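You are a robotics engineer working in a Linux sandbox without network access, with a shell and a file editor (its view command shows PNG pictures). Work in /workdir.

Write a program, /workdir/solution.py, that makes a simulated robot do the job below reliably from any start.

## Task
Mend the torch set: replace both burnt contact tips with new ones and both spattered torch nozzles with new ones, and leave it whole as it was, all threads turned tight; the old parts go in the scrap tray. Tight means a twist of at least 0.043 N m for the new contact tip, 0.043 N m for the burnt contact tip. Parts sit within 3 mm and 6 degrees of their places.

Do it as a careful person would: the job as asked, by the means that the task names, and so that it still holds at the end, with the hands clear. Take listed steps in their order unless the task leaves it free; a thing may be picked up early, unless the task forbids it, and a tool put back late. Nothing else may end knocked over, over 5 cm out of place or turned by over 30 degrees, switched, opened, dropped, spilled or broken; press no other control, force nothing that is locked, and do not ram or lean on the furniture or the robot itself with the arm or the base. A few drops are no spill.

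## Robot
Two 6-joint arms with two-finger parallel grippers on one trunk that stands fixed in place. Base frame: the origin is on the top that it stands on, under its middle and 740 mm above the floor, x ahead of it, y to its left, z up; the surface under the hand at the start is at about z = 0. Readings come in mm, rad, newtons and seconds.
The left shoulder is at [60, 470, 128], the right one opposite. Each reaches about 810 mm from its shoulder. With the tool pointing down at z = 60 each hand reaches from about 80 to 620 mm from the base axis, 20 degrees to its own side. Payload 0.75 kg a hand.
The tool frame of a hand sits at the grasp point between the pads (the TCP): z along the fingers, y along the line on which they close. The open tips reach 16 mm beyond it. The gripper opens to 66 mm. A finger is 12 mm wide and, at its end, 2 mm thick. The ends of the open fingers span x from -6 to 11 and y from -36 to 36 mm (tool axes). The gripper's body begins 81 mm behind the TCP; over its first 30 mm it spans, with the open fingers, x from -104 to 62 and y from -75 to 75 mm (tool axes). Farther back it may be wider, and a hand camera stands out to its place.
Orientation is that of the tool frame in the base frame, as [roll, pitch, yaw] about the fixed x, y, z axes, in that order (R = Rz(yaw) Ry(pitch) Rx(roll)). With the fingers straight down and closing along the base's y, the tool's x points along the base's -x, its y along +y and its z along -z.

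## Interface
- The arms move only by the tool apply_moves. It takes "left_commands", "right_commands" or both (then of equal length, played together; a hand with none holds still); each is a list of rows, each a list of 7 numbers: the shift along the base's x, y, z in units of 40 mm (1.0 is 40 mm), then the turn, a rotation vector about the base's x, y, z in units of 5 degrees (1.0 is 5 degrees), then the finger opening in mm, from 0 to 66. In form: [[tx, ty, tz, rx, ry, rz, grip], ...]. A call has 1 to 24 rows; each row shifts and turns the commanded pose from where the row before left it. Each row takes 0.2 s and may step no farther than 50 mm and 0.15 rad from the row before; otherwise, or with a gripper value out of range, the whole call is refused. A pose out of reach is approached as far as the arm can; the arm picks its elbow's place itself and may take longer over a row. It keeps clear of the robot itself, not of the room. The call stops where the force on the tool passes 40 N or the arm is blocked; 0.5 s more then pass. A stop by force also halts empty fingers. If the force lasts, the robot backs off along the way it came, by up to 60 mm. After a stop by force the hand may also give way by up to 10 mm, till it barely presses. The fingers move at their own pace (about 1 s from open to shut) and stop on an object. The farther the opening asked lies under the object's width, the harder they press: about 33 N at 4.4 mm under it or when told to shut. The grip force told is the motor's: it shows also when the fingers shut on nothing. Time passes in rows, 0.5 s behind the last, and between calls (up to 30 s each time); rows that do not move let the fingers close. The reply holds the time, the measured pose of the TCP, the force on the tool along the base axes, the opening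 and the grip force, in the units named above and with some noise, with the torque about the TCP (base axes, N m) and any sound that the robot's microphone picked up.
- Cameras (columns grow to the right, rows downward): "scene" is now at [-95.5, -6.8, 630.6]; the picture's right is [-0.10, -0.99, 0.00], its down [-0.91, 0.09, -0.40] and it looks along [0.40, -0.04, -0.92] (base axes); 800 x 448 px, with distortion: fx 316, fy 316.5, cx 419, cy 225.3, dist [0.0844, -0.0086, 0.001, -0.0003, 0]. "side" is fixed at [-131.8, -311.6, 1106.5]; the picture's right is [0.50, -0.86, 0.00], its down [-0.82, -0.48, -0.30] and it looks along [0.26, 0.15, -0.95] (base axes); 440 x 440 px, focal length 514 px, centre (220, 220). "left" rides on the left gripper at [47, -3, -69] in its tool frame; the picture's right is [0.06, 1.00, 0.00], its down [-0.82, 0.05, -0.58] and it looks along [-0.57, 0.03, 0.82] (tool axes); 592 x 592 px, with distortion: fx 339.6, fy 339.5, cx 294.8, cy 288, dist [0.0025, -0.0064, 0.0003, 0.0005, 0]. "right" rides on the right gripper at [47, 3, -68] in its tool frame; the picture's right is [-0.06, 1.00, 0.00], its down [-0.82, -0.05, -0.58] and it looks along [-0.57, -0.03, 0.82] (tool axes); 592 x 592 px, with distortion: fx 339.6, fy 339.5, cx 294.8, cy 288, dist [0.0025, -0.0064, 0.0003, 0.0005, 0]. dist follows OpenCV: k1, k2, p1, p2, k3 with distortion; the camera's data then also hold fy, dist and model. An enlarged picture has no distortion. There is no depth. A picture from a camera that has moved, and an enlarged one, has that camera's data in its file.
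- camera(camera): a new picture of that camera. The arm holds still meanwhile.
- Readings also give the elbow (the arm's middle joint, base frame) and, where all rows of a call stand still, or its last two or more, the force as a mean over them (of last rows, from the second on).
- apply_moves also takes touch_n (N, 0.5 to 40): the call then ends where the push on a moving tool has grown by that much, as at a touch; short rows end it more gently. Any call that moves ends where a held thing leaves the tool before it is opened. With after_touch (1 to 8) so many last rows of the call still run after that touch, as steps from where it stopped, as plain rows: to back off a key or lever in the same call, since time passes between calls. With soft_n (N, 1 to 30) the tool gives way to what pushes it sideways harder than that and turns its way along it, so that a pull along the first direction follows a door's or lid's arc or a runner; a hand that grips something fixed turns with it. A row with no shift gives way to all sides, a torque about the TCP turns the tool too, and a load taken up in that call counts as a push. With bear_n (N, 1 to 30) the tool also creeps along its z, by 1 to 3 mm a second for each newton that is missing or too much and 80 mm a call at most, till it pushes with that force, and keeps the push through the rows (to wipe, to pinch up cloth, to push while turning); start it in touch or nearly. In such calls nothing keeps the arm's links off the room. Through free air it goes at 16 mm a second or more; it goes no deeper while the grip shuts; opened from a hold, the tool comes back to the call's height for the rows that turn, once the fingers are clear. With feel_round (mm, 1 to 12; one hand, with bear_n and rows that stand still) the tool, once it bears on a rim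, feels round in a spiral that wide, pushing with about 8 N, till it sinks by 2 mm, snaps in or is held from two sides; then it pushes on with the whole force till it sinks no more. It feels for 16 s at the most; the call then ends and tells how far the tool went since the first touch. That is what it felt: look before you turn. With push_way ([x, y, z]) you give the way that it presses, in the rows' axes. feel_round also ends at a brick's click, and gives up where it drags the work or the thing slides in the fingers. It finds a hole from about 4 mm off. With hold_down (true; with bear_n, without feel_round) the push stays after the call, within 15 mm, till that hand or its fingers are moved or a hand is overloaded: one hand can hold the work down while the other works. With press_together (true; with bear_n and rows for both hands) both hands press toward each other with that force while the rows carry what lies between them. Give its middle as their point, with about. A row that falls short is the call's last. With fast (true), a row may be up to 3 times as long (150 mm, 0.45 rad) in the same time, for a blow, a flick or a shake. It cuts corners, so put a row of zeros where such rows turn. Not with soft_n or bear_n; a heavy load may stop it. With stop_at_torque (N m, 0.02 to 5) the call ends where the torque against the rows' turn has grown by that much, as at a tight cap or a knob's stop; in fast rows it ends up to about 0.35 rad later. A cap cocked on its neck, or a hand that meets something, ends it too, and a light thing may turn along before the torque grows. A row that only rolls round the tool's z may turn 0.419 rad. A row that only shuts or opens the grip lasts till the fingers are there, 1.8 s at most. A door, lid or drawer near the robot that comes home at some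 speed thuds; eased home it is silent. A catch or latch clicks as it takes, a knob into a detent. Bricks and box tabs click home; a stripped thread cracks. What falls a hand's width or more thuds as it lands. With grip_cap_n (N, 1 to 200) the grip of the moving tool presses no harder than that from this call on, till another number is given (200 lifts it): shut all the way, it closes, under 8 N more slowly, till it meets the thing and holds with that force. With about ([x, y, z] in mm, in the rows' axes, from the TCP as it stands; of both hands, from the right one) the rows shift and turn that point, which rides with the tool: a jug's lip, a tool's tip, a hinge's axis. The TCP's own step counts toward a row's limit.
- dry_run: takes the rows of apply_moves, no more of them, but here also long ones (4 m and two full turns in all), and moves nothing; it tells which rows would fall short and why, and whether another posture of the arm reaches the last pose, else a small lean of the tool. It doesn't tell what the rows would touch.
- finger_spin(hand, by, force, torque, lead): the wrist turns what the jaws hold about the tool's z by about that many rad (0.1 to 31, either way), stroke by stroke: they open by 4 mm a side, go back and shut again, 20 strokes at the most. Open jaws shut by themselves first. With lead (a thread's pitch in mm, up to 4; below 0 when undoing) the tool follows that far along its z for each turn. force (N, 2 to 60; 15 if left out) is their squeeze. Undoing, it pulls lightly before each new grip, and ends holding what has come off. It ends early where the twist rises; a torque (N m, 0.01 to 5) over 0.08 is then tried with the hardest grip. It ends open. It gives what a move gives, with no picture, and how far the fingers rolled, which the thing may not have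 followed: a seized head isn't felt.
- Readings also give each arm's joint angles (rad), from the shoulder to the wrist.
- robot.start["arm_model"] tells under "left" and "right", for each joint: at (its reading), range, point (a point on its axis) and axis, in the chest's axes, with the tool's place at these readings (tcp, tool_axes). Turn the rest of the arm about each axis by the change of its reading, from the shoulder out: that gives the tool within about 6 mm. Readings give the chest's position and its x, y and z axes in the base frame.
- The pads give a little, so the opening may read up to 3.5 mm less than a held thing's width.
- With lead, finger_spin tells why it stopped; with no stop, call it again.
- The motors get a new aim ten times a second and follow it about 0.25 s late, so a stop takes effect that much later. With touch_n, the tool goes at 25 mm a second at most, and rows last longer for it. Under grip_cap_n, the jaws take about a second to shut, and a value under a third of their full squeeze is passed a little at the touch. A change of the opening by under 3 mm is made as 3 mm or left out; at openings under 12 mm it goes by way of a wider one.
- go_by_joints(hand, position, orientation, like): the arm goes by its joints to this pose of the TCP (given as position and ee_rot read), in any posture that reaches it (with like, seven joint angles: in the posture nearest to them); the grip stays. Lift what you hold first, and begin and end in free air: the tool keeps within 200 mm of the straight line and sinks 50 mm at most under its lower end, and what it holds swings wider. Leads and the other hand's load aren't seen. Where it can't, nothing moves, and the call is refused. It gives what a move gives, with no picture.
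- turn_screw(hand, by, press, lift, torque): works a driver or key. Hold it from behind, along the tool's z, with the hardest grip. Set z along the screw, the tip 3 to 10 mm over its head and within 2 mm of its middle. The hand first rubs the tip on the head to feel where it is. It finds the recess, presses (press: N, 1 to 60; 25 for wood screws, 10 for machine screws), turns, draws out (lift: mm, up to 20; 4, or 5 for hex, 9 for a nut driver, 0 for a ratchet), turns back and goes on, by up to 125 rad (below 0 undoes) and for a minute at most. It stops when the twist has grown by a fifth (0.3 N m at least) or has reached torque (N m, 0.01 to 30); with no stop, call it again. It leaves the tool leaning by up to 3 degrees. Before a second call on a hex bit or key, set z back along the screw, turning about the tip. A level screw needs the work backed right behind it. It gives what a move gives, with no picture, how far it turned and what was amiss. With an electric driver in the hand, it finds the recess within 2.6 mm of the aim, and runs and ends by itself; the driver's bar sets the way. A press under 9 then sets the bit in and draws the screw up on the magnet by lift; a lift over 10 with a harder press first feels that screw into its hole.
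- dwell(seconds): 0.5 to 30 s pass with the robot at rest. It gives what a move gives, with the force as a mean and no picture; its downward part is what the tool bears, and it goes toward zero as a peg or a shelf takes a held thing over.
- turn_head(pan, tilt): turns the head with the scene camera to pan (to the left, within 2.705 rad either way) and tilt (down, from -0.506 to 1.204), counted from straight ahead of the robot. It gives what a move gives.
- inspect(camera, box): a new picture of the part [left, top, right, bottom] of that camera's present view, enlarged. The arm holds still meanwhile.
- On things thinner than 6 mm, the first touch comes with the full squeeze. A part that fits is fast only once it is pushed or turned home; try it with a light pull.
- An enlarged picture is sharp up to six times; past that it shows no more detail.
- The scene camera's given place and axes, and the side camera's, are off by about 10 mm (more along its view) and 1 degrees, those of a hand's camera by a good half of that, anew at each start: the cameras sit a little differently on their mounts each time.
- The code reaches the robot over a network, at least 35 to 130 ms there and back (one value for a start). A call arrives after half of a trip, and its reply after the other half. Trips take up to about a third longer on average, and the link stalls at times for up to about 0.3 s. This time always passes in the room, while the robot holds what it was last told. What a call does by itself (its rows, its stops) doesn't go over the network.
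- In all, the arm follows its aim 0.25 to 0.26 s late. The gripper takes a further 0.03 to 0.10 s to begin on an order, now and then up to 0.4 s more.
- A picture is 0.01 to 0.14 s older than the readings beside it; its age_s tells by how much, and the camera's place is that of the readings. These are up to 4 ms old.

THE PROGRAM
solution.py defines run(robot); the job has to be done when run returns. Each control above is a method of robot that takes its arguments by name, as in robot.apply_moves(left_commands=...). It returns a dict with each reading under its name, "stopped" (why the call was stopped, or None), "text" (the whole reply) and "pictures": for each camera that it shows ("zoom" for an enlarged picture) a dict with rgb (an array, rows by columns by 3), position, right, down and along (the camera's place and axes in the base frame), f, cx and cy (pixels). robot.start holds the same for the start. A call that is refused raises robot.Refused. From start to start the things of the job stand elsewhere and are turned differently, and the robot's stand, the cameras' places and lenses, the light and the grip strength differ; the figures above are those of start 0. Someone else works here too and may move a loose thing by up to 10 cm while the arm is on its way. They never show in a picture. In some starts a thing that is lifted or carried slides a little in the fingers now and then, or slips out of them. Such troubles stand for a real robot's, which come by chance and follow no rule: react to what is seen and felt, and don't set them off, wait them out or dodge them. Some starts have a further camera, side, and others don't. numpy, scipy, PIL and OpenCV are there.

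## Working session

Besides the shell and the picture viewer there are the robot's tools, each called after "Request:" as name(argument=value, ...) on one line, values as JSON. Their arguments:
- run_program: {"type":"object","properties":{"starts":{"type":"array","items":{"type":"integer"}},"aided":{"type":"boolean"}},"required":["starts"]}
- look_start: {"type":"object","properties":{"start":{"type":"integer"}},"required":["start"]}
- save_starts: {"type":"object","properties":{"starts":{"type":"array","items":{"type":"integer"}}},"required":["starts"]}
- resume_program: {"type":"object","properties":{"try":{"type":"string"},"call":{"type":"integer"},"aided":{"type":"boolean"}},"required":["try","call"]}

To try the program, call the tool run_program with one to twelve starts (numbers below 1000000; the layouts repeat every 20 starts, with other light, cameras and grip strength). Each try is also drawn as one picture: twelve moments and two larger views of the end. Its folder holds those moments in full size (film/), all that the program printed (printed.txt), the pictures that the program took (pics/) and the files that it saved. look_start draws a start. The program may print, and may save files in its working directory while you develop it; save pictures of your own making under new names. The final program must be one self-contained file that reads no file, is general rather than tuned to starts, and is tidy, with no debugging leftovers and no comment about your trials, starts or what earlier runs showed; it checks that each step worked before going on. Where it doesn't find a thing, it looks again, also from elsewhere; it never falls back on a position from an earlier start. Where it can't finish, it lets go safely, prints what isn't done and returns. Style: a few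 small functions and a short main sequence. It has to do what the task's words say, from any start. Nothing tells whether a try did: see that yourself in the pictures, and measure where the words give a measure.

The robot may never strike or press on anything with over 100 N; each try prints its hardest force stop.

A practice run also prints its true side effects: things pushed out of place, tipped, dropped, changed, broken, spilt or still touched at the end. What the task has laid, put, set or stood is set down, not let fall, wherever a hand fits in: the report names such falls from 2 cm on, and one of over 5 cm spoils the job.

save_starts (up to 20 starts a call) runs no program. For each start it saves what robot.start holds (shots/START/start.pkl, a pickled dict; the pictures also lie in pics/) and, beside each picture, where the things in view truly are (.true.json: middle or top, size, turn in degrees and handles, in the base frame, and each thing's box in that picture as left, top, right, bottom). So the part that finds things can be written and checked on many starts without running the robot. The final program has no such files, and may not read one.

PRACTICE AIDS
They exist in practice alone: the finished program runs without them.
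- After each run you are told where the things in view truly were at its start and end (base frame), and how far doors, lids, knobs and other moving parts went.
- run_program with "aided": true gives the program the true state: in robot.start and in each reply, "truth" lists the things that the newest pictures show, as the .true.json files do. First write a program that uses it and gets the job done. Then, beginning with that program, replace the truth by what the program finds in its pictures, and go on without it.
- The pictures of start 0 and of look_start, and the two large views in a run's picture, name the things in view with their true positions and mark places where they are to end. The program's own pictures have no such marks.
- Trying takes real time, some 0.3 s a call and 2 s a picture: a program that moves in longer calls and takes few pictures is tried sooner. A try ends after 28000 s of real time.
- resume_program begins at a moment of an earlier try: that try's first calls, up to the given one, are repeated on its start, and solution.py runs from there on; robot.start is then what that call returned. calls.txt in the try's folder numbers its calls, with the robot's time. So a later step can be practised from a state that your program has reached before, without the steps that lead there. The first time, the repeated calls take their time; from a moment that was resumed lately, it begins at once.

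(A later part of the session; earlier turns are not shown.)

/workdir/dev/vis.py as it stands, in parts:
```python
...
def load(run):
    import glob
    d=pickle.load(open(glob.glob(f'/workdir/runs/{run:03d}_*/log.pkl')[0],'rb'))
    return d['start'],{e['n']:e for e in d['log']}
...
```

```bash
cd /workdir; cat dev/lib.py; cat dev/vis.py; cat dev/t11.py; cat solution.py; ls runs | head -50
```

```text
import numpy as np, pickle, time
from scipy.spatial.transform import Rotation as Rot
np.set_printoptions(precision=2,suppress=True,linewidth=200)
def unit(v):
    v=np.asarray(v,float); return v/np.linalg.norm(v)
def frame(z,x):
    z=unit(z); x=np.asarray(x,float); x=unit(x-z*(x@z)); return np.c_[x,np.cross(z,x),z]
def down(yaw_deg):
    "tool x (camera side) points to azimuth yaw"
    a=np.radians(yaw_deg); return frame([0,0,-1],[np.cos(a),np.sin(a),0])
class Bot:
    def __init__(s,robot):
        s.r=robot; s.last=robot.start; s.log=[]; s.n=0
        s.cmd={h:s.pose(h) for h in('left','right')}
        s.grip={h:min(66,s.last[h+'_width']) for h in('left','right')}
    def pose(s,h):
        return np.array(s.last[h+'_position'],float),Rot.from_euler('xyz',s.last[h+'_ee_rot']).as_matrix()
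    def call(s,name,**k):
        r=getattr(s.r,name)(**k); s.n+=1
        if 'left_position' in r: s.last=r
        s.log.append(dict(n=s.n,name=name,args=k,reply=r,state={a:b for a,b in s.last.items() if a not in('pictures','text')},cmd={h:(v[0].copy(),v[1].copy()) for h,v in s.cmd.items()}))
        return r
    def show(s,h,tag=''):
        p,R=s.pose(h); c,C=s.cmd[h]; L=s.last
        print(s.n,tag,'t',L['time'],'p',p,'err',p-c,'rot',np.degrees(Rot.from_matrix(R@C.T).as_rotvec()),'F',L[h+'_contact_force'],'T',L[h+'_ft_torque'],'w',L[h+'_width'],L[h+'_gripper_force'],L['stopped'] or '')
    def extra(s,r):
        keys=('time:','left_','right_','chest','head pan')
        return ' | '.join(l for l in r['text'].split('\n') if not l.startswith(keys))
    def go(s,h,p=None,R=None,grip=None,step=30,turn=0.13,hold=0,**k):
        c,C=s.cmd[h]
        p=c if p is None else np.array(p,float); R=C if R is None else R
        if grip is not None: s.grip[h]=grip
        rv=Rot.from_matrix(R@C.T).as_rotvec()
        n=int(max(1,np.ceil(np.linalg.norm(p-c)/step),np.ceil(np.linalg.norm(rv)/turn)))
        rows=[[*((p-c)/n/40),*(np.degrees(rv)/n/5),s.grip[h]]]*n+[[0]*6+[s.grip[h]]]*hold
        s.cmd[h]=(p,R)
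        for i in range(0,len(rows),24):
            r=s.call('apply_moves',**{h+'_commands':[[float(x) for x in w] for w in rows[i:i+24]]},**k)
            if r['stopped']:
                s.cmd[h]=s.pose(h); break
        return r
    def by(s,h,d,**k): return s.go(h,s.cmd[h][0]+d,**k)
    def joints(s,h,p,R,**k):
        s.cmd[h]=(np.array(p,float),R)
        return s.call('go_by_joints',hand=h,position=[float(x) for x in p],orientation=[float(x) for x in Rot.from_matrix(R).as_euler('xyz')],**k)
    def cam(s,c): return s.call('camera',camera=c)
    def zoom(s,c,box): return s.call('inspect',camera=c,box=[int(b) for b in box])
    def truth(s,r,word=''):
        for t in r.get('truth',[]):
            if word in t['name'] and 'centre' in t and ('tip' in t['name'] or 'nozzle' in t['name']): print('    ',t['name'],t['centre'],t['yaw'],t['tilt'],t['foot_top_z'])
    def save(s): pickle.dump(dict(log=s.log,start=s.r.start),open('log.pkl','wb'))
def boxat(p,X,half):
    R=np.c_[p['right'],p['down'],p['along']]; q=(np.asarray(X,float)-p['position'])@R
    u=q[:2]/q[2]*p['f']+[p['cx'],p['cy']]
    h,w=p['rgb'].shape[:2]; u=np.clip(u,half,[w-half,h-half])
    return [u[0]-half,u[1]-half,u[0]+half,u[1]+half]
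def settle(b,h,p,R,n=4,tol=0.6):
    for i in range(n):
        m,M=b.pose(h); c,C=b.cmd[h]
        e=np.array(p)-m; w=Rot.from_matrix(R@M.T).as_rotvec()
        if np.linalg.norm(e)<tol and np.linalg.norm(w)<0.008: break
        b.go(h,c+e,Rot.from_rotvec(w).as_matrix()@C,hold=1)
    b.show(h,'settled')
def brief(b,r,word):
    return [(t['centre'],t['yaw'],t['tilt']) for t in r.get('truth',[]) if word in t['name']]
from kin import *
LIM=np.array([[-3.05,3.05],[-1.81,1.22],[0.04,3.10],[-3.05,3.05],[-1.83,2.19],[-3.05,3.05]])
def aim(az,pitch,roll=0):
    "tool z at azimuth az, pitch below level; roll 0: camera on top"
    a,p=np.radians([az,pitch]); z=np.array([np.cos(a)*np.cos(p),np.sin(a)*np.cos(p),-np.sin(p)])
    x=np.array([np.cos(a)*np.sin(p),np.sin(a)*np.sin(p),np.cos(p)])
    return frame(z,x)@Rot.from_rotvec([0,0,np.radians(roll)]).as_matrix()
def jgo(b,h,p,R,flip=None):
    q0=joints(b.last,h); qs=[ik(h,np.array(p,float),R,f) for f in ((1,-1) if flip is None else (flip,))]
    qs=[q for q in qs if np.all((q>LIM[:,0])&(q<LIM[:,1]))]
    if not qs: print('no ik',p); return False
    q=min(qs,key=lambda q:abs(q-q0).sum())
    try: r=b.joints(h,p,R,like=[float(x) for x in np.insert(q,2,0)])
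    except b.r.Refused as e: print('refused',e); return False
    print(b.n,r['time'],'q',q,'dq',(joints(r,h)-q)*1000,b.extra(r).split('|')[1:] ,r['stopped'])
    return True
import numpy as np, pickle, cv2
from scipy.spatial.transform import Rotation as Rot
from scipy.optimize import least_squares
np.set_printoptions(precision=2,suppress=True,linewidth=200)
def load(run):
    import glob
    d=pickle.load(open(glob.glob(f'/workdir/runs/{run:03d}_*/log.pkl')[0],'rb'))
    return d['start'],{e['n']:e for e in d['log']}
def pic(e): return list(e['reply']['pictures'].values())[0]
def campose(p):
    U,_,V=np.linalg.svd(np.c_[p['right'],p['down'],p['along']]); return np.array(p['position']),U@V
def toolpose(st,h): return np.array(st[h+'_position']),Rot.from_euler('xyz',st[h+'_ee_rot']).as_matrix()
def K(p): return np.array([[p['f'],0,p['cx']],[0,p.get('fy',p['f']),p['cy']],[0,0,1.]])
def undist(p):
    return cv2.undistort(p['rgb'],K(p),np.array(p['dist'],float)) if 'dist' in p else p['rgb']
def proj(p,X,pose=None):
    c,R=pose or campose(p); q=(np.asarray(X,float)-c)@R; return q[...,:2]/q[...,2:]*[p['f'],p.get('fy',p['f'])]+[p['cx'],p['cy']]
def ray(p,uv,pose=None):
    c,R=pose or campose(p); uv=np.asarray(uv,float); q=(uv-[p['cx'],p['cy']])/[p['f'],p.get('fy',p['f'])]
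    return np.concatenate([q,np.ones(q.shape[:-1]+(1,))],-1)@R.T
def onz(p,uv,z,pose=None):
    c,R=pose or campose(p); d=ray(p,uv,pose); return c+d*((z-c[2])/d[...,2:])
def save(im,name='/workdir/dev/m.png'): cv2.imwrite(name,np.ascontiguousarray(im[...,::-1]))
def tile(ims,cols):
    h=max(i.shape[0] for i in ims);w=max(i.shape[1] for i in ims); rows=-(-len(ims)//cols)
    M=np.zeros((h*rows,w*cols,3),np.uint8)
    for k,i in enumerate(ims):
        if i.ndim==2: i=np.dstack([i]*3)
        M[h*(k//cols):h*(k//cols)+i.shape[0],w*(k%cols):w*(k%cols)+i.shape[1]]=i
    return M
def loads(run,start):
    d=pickle.load(open(f'/workdir/runs/{run:03d}_start{start}/log.pkl','rb'))
    return d['start'],{e['n']:e for e in d['log']}
def shots(log,cam=None):
    return [e for e in log.values() if e['name']=='camera' and (cam is None or e['args']['camera']==cam)]
from vis import *
import json,glob,time
from main import *
ims=[]
for s in range(20):
    d=pickle.load(open(f'/workdir/shots/{s}/start.pkl','rb')); p=d['pictures']['scene']; v=View(p,stated_pose(p))
    tr=json.load(open(f'/workdir/shots/{s}/pics/000_scene.true.json'))['things']; t0=time.time()
    P=next(patches(v,TEAL,(260,90),10,.3),None); Y=next(patches(v,YELLOW,(190,190),20,.3),None); H=next(patches(v,WHITE,(120,100),14,.3),None); Lf=find_leaflet(v)
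    N=list(patches(v,COPPER,(60,25),15,.3)); v.cover=[moved(T,cuboid((-34,-16,-5),(34,16,5))) for T in N if T[0,3]<340]; Tp=list(patches(v,COPPER,(30,9),5,.2))
    f=lambda T:None if T is None else (int(T[0,3]),int(T[1,3]),int(round(np.degrees(np.arctan2(T[1,0],T[0,0])))))
    print(s,f(P),f(Y),f(H),Lf and (f(Lf[0]),int(Lf[1])),len(N),len(Tp),round(time.time()-t0,1))
    im=v.rgb.astype(np.uint8)
    def wire(c,col): cv2.polylines(im,[cv2.convexHull(np.int32(v.project(c)))],True,col,1)
    for T,sz,col in [(P,(260,90),(255,0,0)),(Y,(190,190),(255,0,0)),(H,(120,100),(255,0,0))]+[(T,(70,35),(255,0,255)) for T in N]+[(T,(40,20),(0,255,255)) for T in Tp]:
        if T is not None: wire(moved(T,cuboid((-sz[0]/2,-sz[1]/2,0),(sz[0]/2,sz[1]/2,.1))),col)
    if Lf: wire(moved(Lf[0],cuboid((0,-Lf[1],0),(1,Lf[1],1))),(0,0,255))
    u=np.int32(v.project(np.array([200,-70,0.]))); ims.append(im[max(0,u[1]-120):u[1]+120,u[0]-170:u[0]+190])
save(tile(ims,4))
import sys,io,contextlib; sys.path.insert(0,'/workdir/dev')
from lib import *
def run(robot):
  b=Bot(robot); out=[]
  with contextlib.redirect_stdout(io.StringIO()):
    for h in('right','left'): jgo(b,h,[270,-480*SIDE[h],340],down(180))
    for h,p,R in(('right',[150,-100,230],down(200)),('right',[150,-60,290],aim(115,20)),('right',[120,-300,100],down(120)),('left',[170,0,230],down(200)),('left',[170,-100,270],aim(-80,45))):
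        if h=='left' and p[1]==0: jgo(b,'right',[270,-480,340],down(180))
        jgo(b,h,np.array(p)*[1,1,0]+[0,0,300],R); jgo(b,h,p,R); q0=ik(h,np.array(p,float),R,1)
        for a in [*range(8,41,8),*range(32,-41,-8),*range(-32,25,8),22,20,18,20,22,24,26]:
            q=q0+a/1000*np.array([.5,1,-1,1,1,1]); b.go(h,*fk(h,q)); m,M=b.pose(h)
            out.append((h,tuple(p),q,ik(h,m,M,1),joints(b.last,h),b.last[h+'_contact_force'],b.last[h+'_ft_torque'],b.last['time']))
        b.call('dwell',seconds=5); m,M=b.pose(h); out.append((h,tuple(p),q,ik(h,m,M,1),joints(b.last,h),b.last[h+'_contact_force'],b.last[h+'_ft_torque'],b.last['time']))
        jgo(b,h,np.array(p)*[1,1,0]+[0,0,300],R)
  pickle.dump(out,open('out.pkl','wb'))
002_start0
003_start0
004_start0
005_start0
006_start0
007_start0
008_start0
009_start0
010_start0
011_start1
011_start12
011_start14
011_start16
011_start19
011_start2
011_start5
011_start7
012_start1
012_start12
012_start2
```

```bash
cd /workdir; cat dev/ba6.py; echo -------; cat dev/see.py | tail -60; echo ------; cat dev/t9.py; cat dev/t10.py
```

```text
from ba5 import *
import json
TG=dict(p=3.2,pl=2.3,t=3.8,sl=8,c=26,n=3,r=5,ch=.4)
def tip(g,arg=None):
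    return [(lathe((g['p'],-16),(g['t'],-16+g['pl']),(g['t'],-16+g['sl'])),COPPER),(lathe((g['r']-g['ch'],-16+g['sl']),(g['r'],-16+g['sl']+.5),(g['r'],-16+g['c']),(g['n'],16)),COPPER)]
NG=dict(r=12.5,c=44,n=10,m=11.3)
def noz(g,arg=None): return [(lathe((12,-30),(g['r'],-29.5),(g['r'],-30+g['c']),(g['m'],22),(g['n'],30)),COPPER)]
def lying(c,yaw,tilt=90): return pose(c,Rotation.from_euler('xz',[tilt,yaw],degrees=True).as_matrix())
if __name__=='__main__':
    st,L=load(10); ims=[]
    for n,mk,g,c,yaw,free in((12,tip,TG,(232,-341,5),11,['p','pl','t','sl','c','n','ch']),(16,noz,NG,(220,-262,13),-6,['c','n','m'])):
        v=View(pic(L[n])); res=[fit([v],mk(g),lying(c,yaw+a),(8,8,8,6,6,.01)) for a in(0,180)]; print([r[1] for r in res])
        T=max(res,key=lambda r:r[1])[0]; it=[[v,T,None]]
        g=adjust(it,mk,g,free,(10,8,6,4,3,3)); ims.append(draw(v,mk(g),it[0][1])[180:420])
    save(tile(ims,2))
-------
    return moved(inv(T), found[:, :3]), found[:, 3:5], found[:, 5].astype(int)


def tint_at(images, uv, tints):
    values = np.zeros(uv.shape[:2], np.float32)
    for tint in np.unique(tints):
        values[tints == tint] = sample(images[tint], uv[tints == tint])
    return values


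def search(view, body, T, sigma):
    rng, mean, spread = np.random.default_rng(0), np.zeros(6), np.diag(sigma) ** 2 * 1.5
    for turn in range(7):
        points, normals, tints = outline(view, body, T @ twist(mean), 7)
        if len(points) < 8:
            break
        trials = rng.multivariate_normal(mean, spread, 500)
        uv = np.swapaxes(view.project(moved(T @ twist(trials), points)), 0, 1)
        blur = np.clip(0.35 * np.median(uv.std(1)), 1.5, 12)
        soft = {k: cv2.GaussianBlur(view.tints[k], (0, 0), blur) for k in np.unique(tints)}
        step = normals[:, None] * blur
        score = (tint_at(soft, uv - step, tints) - tint_at(soft, uv + step, tints)).mean(0)
        best = trials[np.argsort(0.002 * ((trials / sigma) ** 2).sum(1) - score)[:20]]
        mean, spread = best.mean(0), 0.85 * np.cov(best.T) + 0.15 * spread
    return mean


def edges(view, uv, normals, tints, reach):
    t = np.arange(-reach - 4, reach + 4.1, 0.5)
    line = uv[:, None] + t[:, None] * normals[:, None]
    drop = -gaussian_filter1d(tint_at(view.tints, line, tints), 3, axis=1, order=1) * 9
    score = (drop * np.exp(-0.5 * (t / reach) ** 2))[:, 8:-8]
    k, rows = score.argmax(1) + 8, np.arange(len(uv))
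    colour = gaussian_filter1d(sample(view.rgb.astype(np.float32), line), 2, axis=1, order=1)
    change = np.sum(colour ** 2, 2) ** 1.5 * np.exp(-0.5 * ((t - t[k, None]) / 2) ** 2) + 1e-9
    return change @ t / change.sum(1), np.clip(drop[rows, k] * 2 - 0.3, 0, 1)


def fit(views, body, T, sigma, wide=True):
    sigma = np.asarray(sigma, float) * [1, 1, 1, np.pi / 180, np.pi / 180, np.pi / 180]
    v = search(views[0], body, T, sigma) if wide else np.zeros(6)
    share = 0
    for reach in (14, 10, 7, 5, 3, 3):
        J, miss, weight = [], [], []
        for view in views:
            points, normals, tints = outline(view, body, T @ twist(v))
            if len(points):
                uv = view.project(moved(T @ twist(v + np.vstack([np.zeros(6), np.diag(sigma) / 100])), points))
                offset, strength = edges(view, uv[0], normals, tints, reach)
                J.append(((uv[1:] - uv[0]) * normals).sum(2).T * 100), miss.append(offset), weight.append(strength)
        if not J:
            return T, 0
        J, miss, weight = (np.concatenate(x) for x in (J, miss, weight))
        step = np.zeros(6)
        for scale in np.array([1, 0.6, 0.4, 0.3, 0.3]) * reach:
            w = weight / (1 + ((miss - J @ step) / scale) ** 2) ** 2 / scale ** 2
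            step = np.linalg.solve(J.T * w @ J + np.eye(6), J.T * w @ miss - v / sigma)
        v = v + step * sigma
        share = np.mean((weight > 0.3) & (abs(miss - J @ step) < 1.5))
    return T @ twist(v), share
------
from ba6 import *
from kin import *
rec=pickle.load(open('rec.pkl','rb'))
ims=[]
def wire(v,im,cloud,col,sc=1):
    c=cloud[v.depth(cloud)>10]
    if len(c)>2:
        h=cv2.convexHull(np.int32(v.project(c)*sc)); cv2.polylines(im,[h],True,col,1,cv2.LINE_AA)
def rod(a,b,r):
    a,b=np.array(a,float),np.array(b,float); z=(b-a)/np.linalg.norm(b-a); x=np.cross([0,1,0],z); x/=np.linalg.norm(x)
    return moved(pose(a,np.c_[x,np.cross(z,x),z]),lathe((r,0),(r,np.linalg.norm(b-a))))
for s,h,ns in((12,'right',(28,30)),(12,'left',(59,61)),(16,'left',(59,)),(12,'right',(32,))):
    st,L=loads(11,s); M=mount(shots(L,h)[0],h)
    for r in rec:
        if r[0]==s and r[2] in ns:
            v=View(pic(L[r[2]])); v.T=r[4]@M; im=v.rgb.copy()
            wire(v,im,lathe((45,0),(45,40)),(255,0,0)); wire(v,im,lathe((35,40),(35,85)),(255,255,0)); wire(v,im,rod((0,0,85),(-110,0,500),20),(255,0,255))
            c,yaw={12:((423,-50,0),-84),16:((394,-161,0),-75)}[s]
            wire(v,im,moved(pose(c,rz(np.radians(yaw))),np.array([[x,y,z] for x in np.linspace(-210,210,20) for y,z in((-96,0),(96,0),(0,265))])),(0,255,255))
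            c,yaw={12:((134,229,0),-64),16:((25,247,0),-85)}[s]
            wire(v,im,moved(pose(c,rz(np.radians(yaw))),cuboid([-95,-95,0],[95,95,30])),(0,0,255))
            ims.append(cv2.resize(im[:420],None,fx=.8,fy=.8,interpolation=cv2.INTER_AREA))
save(tile(ims,3))
from ba6 import *
def wire(v,im,cloud,col,sc=1):
    c=cloud[v.depth(cloud)>10]
    if len(c)>2:
        h=cv2.convexHull(np.int32(v.project(c)*sc)); cv2.polylines(im,[h],True,col,1,cv2.LINE_AA)
st,L=load(4); ims=[]
sc=View(st['pictures']['scene']); B=fixture(G); F=pose([147,-60,0])
F2,sh=fitat(sc,B,F,pose(sc.T[:3,3]),(10,10,20,1,1,1)); print(sh,untwist(inv(sc.T)@F@inv(F2)@sc.T))
fix=inv(sc.T)@F@inv(F2)@sc.T
for n in [n for n,e in L.items() if e['name']=='inspect'][:3]:
    e=L[n]; v=View(pic(e)); v.T=v.T@fix; T=pose(*toolpose(e['state'],'right')); im=v.rgb.copy()
    F=[(np.array([[x,s*(33+y),z] for z,xs,ys in((16.3,(-1.5,8.5),(0,1.6)),(-45,(-24,24),(6,26))) for x in xs for y in ys]),DARK) for s in(-1,1)]
    T,sh=fit([v],F,T,(8,8,8,1,1,1))
    im=(255*(im/255.)**.6).astype(np.uint8)
    for c,_ in F: wire(v,im,moved(T,c),(255,0,0))
    for lo,hi,col in(((-24,-59,-81),(24,59,-45),(255,255,0)),((-25,-75,-110),(25,75,-81),(0,255,0)),((38,-12,-82),(62,12,-56),(0,255,255)),((-112,-22,-137),(-62,22,-94),(255,0,255)),((-62,-15,-135),(-25,15,-108),(255,128,0)),((-30,-30,-200),(30,30,-110),(0,0,255))):
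        wire(v,im,moved(T,cuboid(lo,hi)),col)
    ims.append(im[60:,:500])
save(tile(ims,3))
```

View /workdir/start0/pics/000_scene.png

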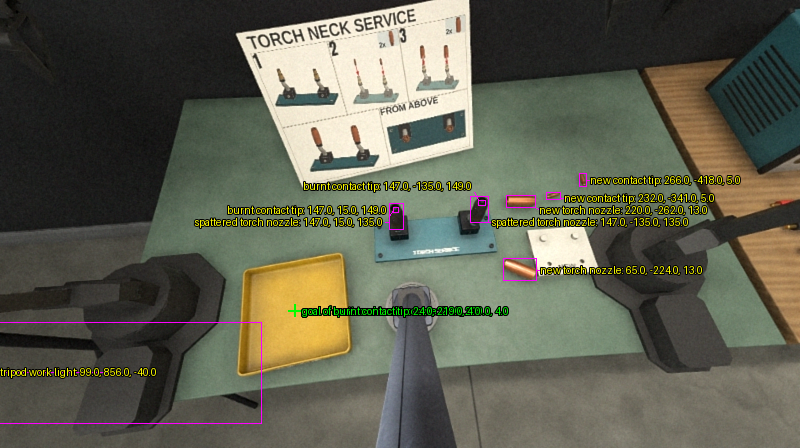

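```bash
cd /workdir; cat dev/ba5.py; echo ----; cat dev/ba4.py; echo ----; cat dev/t8.py; echo ----; cat dev/t7.py; echo; cat dev/ba.py | head -40
```

```text
from ba4 import *
import ba
FG.update(tl=-1.45,ti=-.1,to=1.6,bh=17.3,bl=-18.6,bi=4.65,bo=22.2)
def cover(w,m=1.5):
    return [np.array([[x,s*(w/2+y),z] for z,xs,ys in((16+m,(-1.5-m,8.5+m),(-m,1.6+m)),(-56,(-28-m,23+m),(7-m,34+m))) for x in xs for y in ys]) for s in(-1,1)]
def mount(e,h):
    v=View(pic(e)); v.T=inv(pose(*toolpose(e['state'],h)))@v.T
    T,sh=fit([v],fing(FG,e['state'][h+'_width']),np.eye(4),(7,7,7,.6,.6,.6)); return inv(T)@v.T
def hview(e,h,M):
    T=pose(*toolpose(e['state'],h)); v=View(pic(e),cover=[moved(T,c) for c in cover(e['state'][h+'_width'])]); v.T=T@M; return v,T
G=dict(x0=-38.85,x1=48.7,py=128.7,pz=11,z0=0,bx0=2.5,bx1=47.3,by=19.4,bz=39.9,rr=11.4,r0=94.3,r1=105,sr=8.85,s1=122.8,ar=6.7,a1=141,nr=12.4,nc=150,nt=10.2)
def fixture(g,dress=(1,1)):
    B=ba.fixture(g,dress); B[0]=(box([g['x0'],-g['py'],g['z0']],[g['x1'],g['py'],g['pz']],(8,22,2)),TEAL); return B
if __name__=='__main__':
    from kin import *
    items=[]; B=fixture(G); rec=[]
    for s in (1,2,5,7,12,14,16,19):
        st,L=loads(11,s); F=pose([*NECK[s],0])
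        for h in('right','left'):
            M=mount(shots(L,h)[0],h)
            for e in shots(L,h)[2:]:
                v,T=hview(e,h,M); F2,sh=fitat(v,B,F,T)
                rec.append((s,h,e['n'],T,F@inv(F2)@T,sh,len(outline(v,B,F2)[0])))
                if sh>.6 and e['n']%4<2: items.append([v,F2,(1,1)])
    pickle.dump(rec,open('rec.pkl','wb')); print(len(items),np.percentile([r[5] for r in rec],[0,2,5,20,50]))
    G1=adjust(items,fixture,G,['x0','x1','py','pz','z0','bx0','bx1','by','bz','rr','r0','nc','nt','nr'],(4,3,3,3))
----
from ba3 import *
def adjust2(items,make,G,free,reaches,sig):
    "items: [[(view,arg)...], T0, v]"
    G=dict(G)
    for reach in reaches:
        H=np.eye(len(free))/9.; g=np.zeros(len(free)); keep=[]; allr=[]
        for views,T0,x in items:
            A=np.eye(6); C=0; a=x/sig
            for v,arg in views:
                T=T0@twist(x); B=make(G,arg); obs=observe(v,B,T,reach); r=resid(v,B,T,obs)
                Jp=np.array([(resid(v,B,T0@twist(x+d),obs)-r)*100 for d in np.diag(sig)/100]).T
                Js=np.array([(resid(v,make({**G,k:G[k]+.02},arg),T,obs)-r)/.02 for k in free]).T
                w=obs[2]/(1+(r/(reach*.4))**2)**2
                A=A+Jp.T*w@Jp; C=C+Jp.T*w@Js; a=a+Jp.T*w@r; H+=Js.T*w@Js; g+=Js.T*w@r; allr.append(r[obs[2]>.5])
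            H-=C.T@np.linalg.solve(A,C); g-=C.T@np.linalg.solve(A,a); keep.append((A,C,a))
        ds=-np.linalg.solve(H,g)
        for it,(A,C,a) in zip(items,keep): it[2]=it[2]-np.linalg.solve(A,a+C@ds)*sig
        for k,d in zip(free,ds): G[k]+=d
    print('med',np.median(abs(np.concatenate(allr))).round(3),{k:(round(float(G[k]),2),round(float(s),2)) for k,s in zip(free,np.sqrt(np.diag(np.linalg.inv(H))))})
    return G
if __name__=='__main__':
    FG.update(tl=-1.23,ti=-.61,to=1.03,bh=18.54,bl=-17.54,bi=4.07,bo=20.12)
    items=[]
    for s in (1,2,5,7,12,14,16,19):
        st,L=loads(11,s)
        for h in('right','left'):
            es=[shots(L,h)[k] for k in (0,1,2,5)]; views=[]
            M=inv(pose(*toolpose(es[0]['state'],h)))@View(pic(es[0])).T
            for e in es:
                v=View(pic(e)); v.T=M; views.append((v,e['state'][h+'_width']))
            T2,sh=fit([views[0][0]],fing(FG,views[0][1]),np.eye(4),(7,7,7,.6,.6,.6)); items.append([views,np.eye(4),untwist(T2)])
    G1=adjust2(items,fing,FG,['tl','ti','to','bh','bl','bi','bo'],(14,10,8,6,4,3,3,3),np.array([7,7,7,.01,.01,.01]))
    X=np.array([it[2] for it in items])*[1,1,1,57.3,57.3,57.3]; print(X.mean(0),X.std(0))
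    for views,T0,x in items:
        T=twist(x); print(X[0][:0],x[:3].round(1),np.degrees(x[3:]).round(1),*[untwist(inv(T)@fit([v],fing(G1,w),np.eye(4),(7,7,7,.6,.6,.6))[0])[:3].round(1) for v,w in views])
----
from vis import *
from see import *
from kin import *
rec=pickle.load(open('rec.pkl','rb'))
D={}
for s in (1,2,5,7,12,14,16,19):
    st,L=loads(11,s)
    for s2,h,n,T,T2,sh,k in rec:
        if s2==s:
            qr=joints(L[n]['state'],h); q=ik(h,T[:3,3],T[:3,:3],np.sign(qr[4])); D.setdefault((s,h),[]).append((q,T2,T))
def grav(h,q):
    p,R,e,w,A,C,Dm=fk(h,q,True); s=SIDE[h]; S=shoulder(h)
    masses=[(0.8,S*.3+e*.7),(0.32,e*.6+w*.4),(0.41,e*.1+w*.9),(0.12,w+R[:,2]*45),(0.6,p-R[:,2]*95-R[:,0]*24)]
    axes=[(S,A[:,1],0),(e,A[:,1],1),(w,s*C[:,0],2),(w,Dm[:,1],3),(w,s*R[:,2],4)]
    return np.array([0]+[sum(np.cross(c-o,[0,0,-9.81*m])@a for m,c in masses[k:])/1000 for o,a,k in axes])
def res(h,data,o,flex,shift,tool=np.zeros(6)):
    out=[]
    for q,T2,T in data:
        P=pose(*fk(h,q+o+flex*grav(h,q)))@twist(tool); P[:3,3]+=shift
        out.append(np.r_[T2[:3,3]-P[:3,3],np.degrees(untwist(T2@inv(P))[3:])])
    return np.array(out)
W=np.array([1,1,1,2.5,2.5,2.5])
for name in("off+shift+tool",):
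    R=[];X=[]
    for (s,h),data in D.items():
        def parts(x): return x[:6],(x[9:15] if 'flex' in name else 0),(x[6:9] if 'shift' in name else 0),(np.r_[x[15:18],x[18:21]] if 'tool' in name else np.zeros(6))
        sg=np.r_[[.06]*6,[5]*3,[.004,.004,.008,.03,.03,.03],[3]*3,[.03]*3]
        x=least_squares(lambda x:np.r_[(res(h,data,*parts(x*sg))*W).ravel(),x],np.zeros(21)).x*sg
        R.append(res(h,data,*parts(x))); X.append(x)
    R=np.vstack(R); print(name,R.std(0),abs(R).max(0)); X=np.array(X)
    print('   o',X[:,:6].mean(0)*1e3,X[:,:6].std(0)*1e3,'shift',X[:,6:9].mean(0),X[:,6:9].std(0),'\n   flex',X[:,9:15].mean(0)*1e3,X[:,9:15].std(0)*1e3,'tool',X[:,15:].mean(0)*[1,1,1,1e3,1e3,1e3],X[:,15:].std(0)*[1,1,1,1e3,1e3,1e3])
----
from vis import *
from see import *
from kin import *
rec=pickle.load(open('rec.pkl','rb'))
for s,h,n,T,T2,sh,k in rec:
    if s in(2,12):
        qs=[ik(h,T[:3,3],T[:3,:3],f) for f in(1,-1)]; f=1 if abs(qs[0][3])<2.5 and (n not in(32,34) and n<62 or 0) else -1
        q=ik(h,T[:3,3],T[:3,:3],f); q2=ik(h,T2[:3,3],T2[:3,:3],f)
        print(s,h[0],n,q.round(1),'dq',((q2-q)*1000).round(0),'dp',(T2[:3,3]-T[:3,3]).round(1),'dr',np.degrees(untwist(T2@inv(T))[3:]).round(1),round(sh,2),k)

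from vis import *
from draw import *
G=dict(x0=-40,x1=48,py=130,pz=10,bx0=2,bx1=42,by=20,bz=48,rr=11,r0=93,r1=105,sr=9,s1=123,ar=7,a1=141,nr=12.5,nc=149,nt=10,ring2=11)
def fixture(g,dress=(1,1)):
    B=[(cuboid([g['x0'],-g['py'],0],[g['x1'],g['py'],g['pz']],1000) if 0 else box([g['x0'],-g['py'],0],[g['x1'],g['py'],g['pz']],(8,22,2)),TEAL)]
    for y in(-75,75): B.append((box([g['bx0'],y-g['by'],g['pz']],[g['bx1'],y+g['by'],g['bz']],(2,2,2)),DARK))
    for y,d in zip((-75,75),dress):
        B.append((lathe((g['rr'],g['r0']),(g['rr'],g['r1']),at=(0,y)),DARK))
        if d==1: B.append((lathe((g['nr'],105),(g['nr'],g['nc']),(g['nt'],165),at=(0,y)),DARK))
        else:
            B.append((lathe((g['sr'],g['r1']),(g['sr'],g['s1']-1),(g['sr']-1,g['s1']),at=(0,y)),BRASS))
            B.append((lathe((g['ar'],g['s1']),(g['ar'],g['a1']-.5),(g['ar']-.5,g['a1']),at=(0,y)),BRASS))
    return B
def box(lo,hi,n): return np.stack(np.meshgrid(*[np.linspace(a,b,k) for a,b,k in zip(lo,hi,n)]),-1).reshape(-1,3)
def fingers(w,m=0):
    return [np.array([[x,s*(w/2+y),z] for z,xs,ys in((16+m,(-2-m,9+m),(-m,2)),(-45,(-19-m,24+m),(1-m,18))) for x in xs for y in ys]) for s in(-1,1)]
def handview(e,h,m=3):
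    p,R=toolpose(e['state'],h); T=pose(p,R)
    return View(pic(e),cover=[moved(T,f) for f in fingers(e['state'][h+'_width'],m)]),T
NECK={0:(147,-60),1:(197,-60),2:(197,-60),5:(147,-60),7:(197,-10),12:(197,-10),14:(147,-60),16:(147,-60),19:(147,-60)}
def fitat(v,B,F,T,sig=(8,8,8,3,3,3),wide=True):
    "fit about the tool frame"
    body=[(moved(inv(T)@F,c),t) for c,t in B]
    T2,share=fit([v],body,T,sig,wide)
    return T2@inv(T)@F,share
if __name__=='__main__':
    import time
    ims=[]; B=fixture(G)
    for s in (1,5):
        st,L=loads(11,s); F=pose([*NECK[s],0])
        for h in('right','left'):
            for e in [shots(L,h)[k] for k in (2,3,5,8,9)]:
                v,T=handview(e,h); t0=time.time(); F2,sh=fitat(v,B,F,T)
                d=untwist(inv(pose(T[:3,3]))@F@inv(F2)@pose(T[:3,3])); print(s,h,e['n'],d[:3],np.degrees(d[3:]),round(sh,2),round(time.time()-t0,2))
                ims.append(draw(v,B,F2,.5))
    save(tile(ims,5))
```

```bash
cd /workdir; python -c "
import json,pickle
for s in range(20):
    tr=json.load(open(f'shots/{s}/pics/000_scene.true.json'))['things']
    if s==0: print(tr[0], [t['name'] for t in tr])
    print(s, [(t['name'].replace('new ','').replace('contact ','').replace('torch ','')[:4],[int(x) for x in t['centre']],int(t['yaw']),int(t['tilt'])) for t in tr if t['name'].startswith('new')], [[int(x) for x in t['centre'][:2]] for t in tr if t['name'].startswith('spat')][:1])
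d=pickle.load(open('shots/0/start.pkl','rb')); print(d.keys()); print(d['pictures']['scene'].keys())
"
```

```text
{'name': 'new contact tip', 'centre': [266.0, -418.0, 5.0], 'size': [10.0, 10.0, 32.0], 'yaw': -3.0, 'tilt': 90, 'foot_top_z': [0.0, 10.0], 'box': [579, 173, 586, 186]} ['new contact tip', 'new torch nozzle', 'new contact tip', 'new torch nozzle', 'burnt contact tip', 'burnt contact tip', 'spattered torch nozzle', 'spattered torch nozzle', 'scrap tray', 'tripod work light']
0 [('tip', [266, -418, 5], -3, 90), ('nozz', [65, -224, 13], 151, 90), ('tip', [232, -341, 5], 101, 90), ('nozz', [220, -262, 13], -6, 90)] [[147, 15]]
1 [('tip', [133, -221, 5], 129, 90), ('nozz', [103, -16, 13], -114, 90), ('tip', [21, -317, 5], -45, 90), ('nozz', [274, -13, 12], -23, 90)] [[197, 15]]
2 [('tip', [53, -249, 5], 101, 90), ('nozz', [115, -84, 13], -107, 90), ('tip', [40, -73, 5], -140, 90), ('nozz', [24, -185, 13], -173, 90)] [[197, 15]]
3 [('tip', [293, -127, 5], 169, 90), ('nozz', [83, 12, 13], -6, 90), ('tip', [94, -122, 5], 21, 90), ('nozz', [237, -277, 13], 10, 90)] [[197, 65]]
4 [('tip', [231, -53, 5], 154, 90), ('nozz', [150, -246, 12], -85, 90), ('tip', [35, -163, 5], 57, 90), ('nozz', [126, -220, 12], -57, 90)] [[147, 15]]
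5 [('tip', [21, -193, 5], 165, 90), ('nozz', [188, -84, 22], -75, 89), ('tip', [257, -277, 5], 17, 90), ('nozz', [59, -113, 13], 109, 90)] [[147, 15]]
6 [('tip', [173, -243, 5], 24, 90), ('nozz', [222, -142, 13], 9, 90), ('tip', [3, -153, 5], 142, 90), ('nozz', [241, -54, 13], 178, 90)] [[147, 15]]
7 [('tip', [107, -135, 5], -86, 90), ('nozz', [40, -166, 13], 66, 90), ('tip', [31, -299, 5], -2, 90), ('nozz', [32, -237, 13], -161, 90)] [[197, 65]]
8 [('tip', [259, -353, 5], 22, 90), ('nozz', [75, -234, 13], 89, 90), ('tip', [98, -179, 5], -86, 90), ('nozz', [253, -392, 13], 164, 90)] [[197, 15]]
9 [('tip', [252, -215, 5], 119, 90), ('nozz', [93, -136, 13], -180, 90), ('tip', [117, -78, 5], -180, 90), ('nozz', [52, -255, 13], -124, 90)] [[197, 65]]
10 [('tip', [277, -208, 5], 136, 90), ('nozz', [48, -102, 13], 86, 90), ('tip', [315, -75, 5], -60, 90), ('nozz', [211, 26, 23], 88, 90)] [[197, 115]]
11 [('tip', [242, -313, 5], -175, 90), ('nozz', [24, -323, 13], 141, 90), ('tip', [69, -115, 5], -13, 90), ('nozz', [122, -124, 13], -110, 90)] [[197, 65]]
12 [('tip', [100, -97, 5], -87, 90), ('nozz', [39, -224, 13], 15, 90), ('tip', [247, -170, 5], -21, 90), ('nozz', [190, -192, 20], 124, 111)] [[197, 65]]
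13 [('tip', [32, -85, 5], -130, 90), ('nozz', [115, -2, 13], -163, 90), ('tip', [104, -116, 5], 22, 90), ('nozz', [244, -253, 13], 81, 90)] [[197, 65]]
14 [('tip', [79, 23, 5], -30, 90), ('nozz', [183, -78, 23], -31, 90), ('tip', [18, -235, 5], -176, 90), ('nozz', [83, -317, 27], 129, 90)] [[147, 15]]
15 [('tip', [142, 44, 5], 131, 90), ('nozz', [225, -194, 13], 62, 90), ('tip', [57, -305, 5], -167, 90), ('nozz', [248, -372, 13], -46, 90)] [[197, 65]]
16 [('tip', [216, -358, 5], -51, 90), ('nozz', [9, -96, 13], 101, 90), ('tip', [48, -82, 5], 136, 90), ('nozz', [115, -136, 22], 114, 91)] [[147, 15]]
17 [('tip', [66, -136, 5], 166, 90), ('nozz', [161, -86, 23], -73, 90), ('tip', [36, -212, 5], 82, 90), ('nozz', [87, -70, 17], -123, 80)] [[147, 15]]
18 [('tip', [58, -144, 5], -147, 90), ('nozz', [219, -172, 12], -154, 90), ('tip', [244, -226, 5], 163, 90), ('nozz', [178, -9, 23], 179, 90)] [[197, 65]]
19 [('tip', [206, -350, 5], 17, 90), ('nozz', [142, -58, 23], -50, 90), ('tip', [165, -197, 5], -91, 90), ('nozz', [122, -170, 23], -2, 90)] [[147, 15]]
dict_keys(['stopped', 'text', 'time', 'left_position', 'left_ee_rot', 'left_contact_force', 'left_ft_torque', 'left_width', 'left_gripper_force', 'left_joint angles', 'left_elbow', 'right_position', 'right_ee_rot', 'right_contact_force', 'right_ft_torque', 'right_width', 'right_gripper_force', 'right_joint angles', 'right_elbow', 'chest position', 'chest axes', 'head pan, tilt', 'pictures', 'arm_model'])
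dict_keys(['position', 'right', 'down', 'along', 'f', 'cx', 'cy', 'fy', 'dist', 'model', 'age_s', 'rgb'])
```

```bash
cd /workdir; ls runs/009_start0 runs/010_start0; for r in 007 008 009; do echo == $r; cat runs/${r}_start0/solution.py 2>/dev/null | head -60; done; grep -n "torque" runs/009_start0/calls.txt | head -5
```

```text
runs/009_start0:
calls.txt
film
film.png
log.pkl
pics
printed.txt
solution.py

runs/010_start0:
calls.txt
film
film.png
log.pkl
pics
printed.txt
solution.py
== 007
import sys; sys.path.insert(0,'/workdir/dev')
from lib import *
def run(robot):
  b=Bot(robot)
  try:
    t0=time.time()
    N=np.array([147,-135,0.]); b.grip['right']=16
    P=b.cam('left')['pictures']['left']
    bx=np.array(boxat(P,N+[0,0,150],50))+[-32,0,-32,0]
    def see(): 
        r=b.zoom('left',bx); print('   ',brief(b,r,'burnt')[1:]); return r
    R=down(272)
    b.go('right',R=R,turn=0.14); settle(b,'right',N+[0,0,168],R)
    b.go('right',grip=0); b.show('right','shut'); see()
    b.by('right',[0,0,30],step=5); b.show('right','up'); see(); b.zoom('right',[240,160,340,260])
    for off in ([1,0],[2,0],[3,0],[0,2],[0,-3]):
        settle(b,'right',N+[*off,180],R,n=6,tol=0.4); see()
        r=b.by('right',[0,0,-18],step=2,touch_n=5); b.show('right',f'down {off}'); see()
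        b.by('right',[0,0,20],step=5)
    print('real',time.time()-t0)
  finally: b.save()
== 008
import sys; sys.path.insert(0,'/workdir/dev')
from lib import *
def run(robot):
  b=Bot(robot)
  try:
    t0=time.time()
    N=np.array([147,-135,0.]); b.grip['right']=0
    P=b.cam('left')['pictures']['left']
    bx=np.array(boxat(P,N+[0,0,155],40))+[-32,0,-32,0]
    def see(): 
        r=b.zoom('left',bx); print('   ',brief(b,r,'burnt')[1:]); return r
    R=down(272)
    for off in ([2.5,0],[0,-3.5]):
        settle(b,'right',N+[*off,180],R,n=6,tol=0.4); see()
        r=b.by('right',[0,0,-30],step=2,touch_n=12); b.show('right',f'down {off}'); see()
        b.by('right',[0,0,20],step=5)
    settle(b,'right',N+[4,1,176],R,n=6,tol=0.4); see()
    r=b.go('right',hold=3,bear_n=8,feel_round=4); b.show('right','feel'); print(b.extra(r)); see()
    print('real',time.time()-t0)
    b.go('right',grip=20); see()
    settle(b,'right',N+[0,0,166],R,n=6,tol=0.4); 
    print('real',time.time()-t0)
    for i in range(3):
        r=b.call('finger_spin',hand='right',by=12.6,lead=1.25,force=15,torque=0.07); b.show('right','spin'); print(b.extra(r),r['right_joint angles']); see()
        print('real',time.time()-t0)
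  finally: b.save()
== 009
import sys; sys.path.insert(0,'/workdir/dev')
from lib import *
def run(robot):
  b=Bot(robot)
  try:
    t0=time.time(); h='right'
    N=np.array([147,-135,0.]); b.grip['right']=20
    P=b.cam('left')['pictures']['left']
    bx=np.array(boxat(P,N+[0,0,155],40))+[-32,0,-32,0]
    def see(): 
        r=b.zoom('left',bx); print('   ',brief(b,r,'burnt')[1:]); return r
    def roll(a,dz=0,hold=0,n=None,**k):
        c,C=b.cmd[h]; n=n or int(np.ceil(abs(a)/0.41)); z=C[:,2]; z=b.pose(h)[1][:,2]
        rows=[[0,0,dz/n/40,*(z*np.degrees(a)/n/5),b.grip[h]]]*n+[[0]*6+[b.grip[h]]]*hold
        r=b.call('apply_moves',right_commands=[[float(x) for x in w] for w in rows],**k)
        b.cmd[h]=(c+[0,0,dz],Rot.from_rotvec(z*a).as_matrix()@C); return r
    def sh(t):
        L=b.last; print(b.n,t,L['time'],L['right_position'],'q',L['right_joint angles'][4:],'F',L['right_contact_force'],'Tz',L['right_ft_torque'][2],L['right_width'],L['right_gripper_force'],L['stopped'] or '',[l for l in L['text'].split('\n') if 'heard' in l])
    def to(q): return roll(q-b.last['right_joint angles'][6])
    for i in range(7):
        b.grip[h]=20; to(-2); sh('back')
        b.go(h,grip=0,grip_cap_n=12); sh('shut')
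        roll(4,hold=0,stop_at_torque=0.08); sh('turn')
        st=b.last['stopped']
        if st or i==0: see()
        if st: b.go(h,hold=4); sh('hold'); break
        b.go(h,grip=20)
    print('real',time.time()-t0)
    b.go(h,grip=20); see()
    for cap in (8,12,20,200):
        to(-1); sh('back'); b.go(h,grip=0,grip_cap_n=cap); b.go(h,hold=4); sh(f'shut {cap}')
        roll(0.5,n=5,hold=4); sh('turn');  roll(0.5,n=5,hold=4); sh('turn'); b.go(h,grip=20); see()
  finally: b.save()
```

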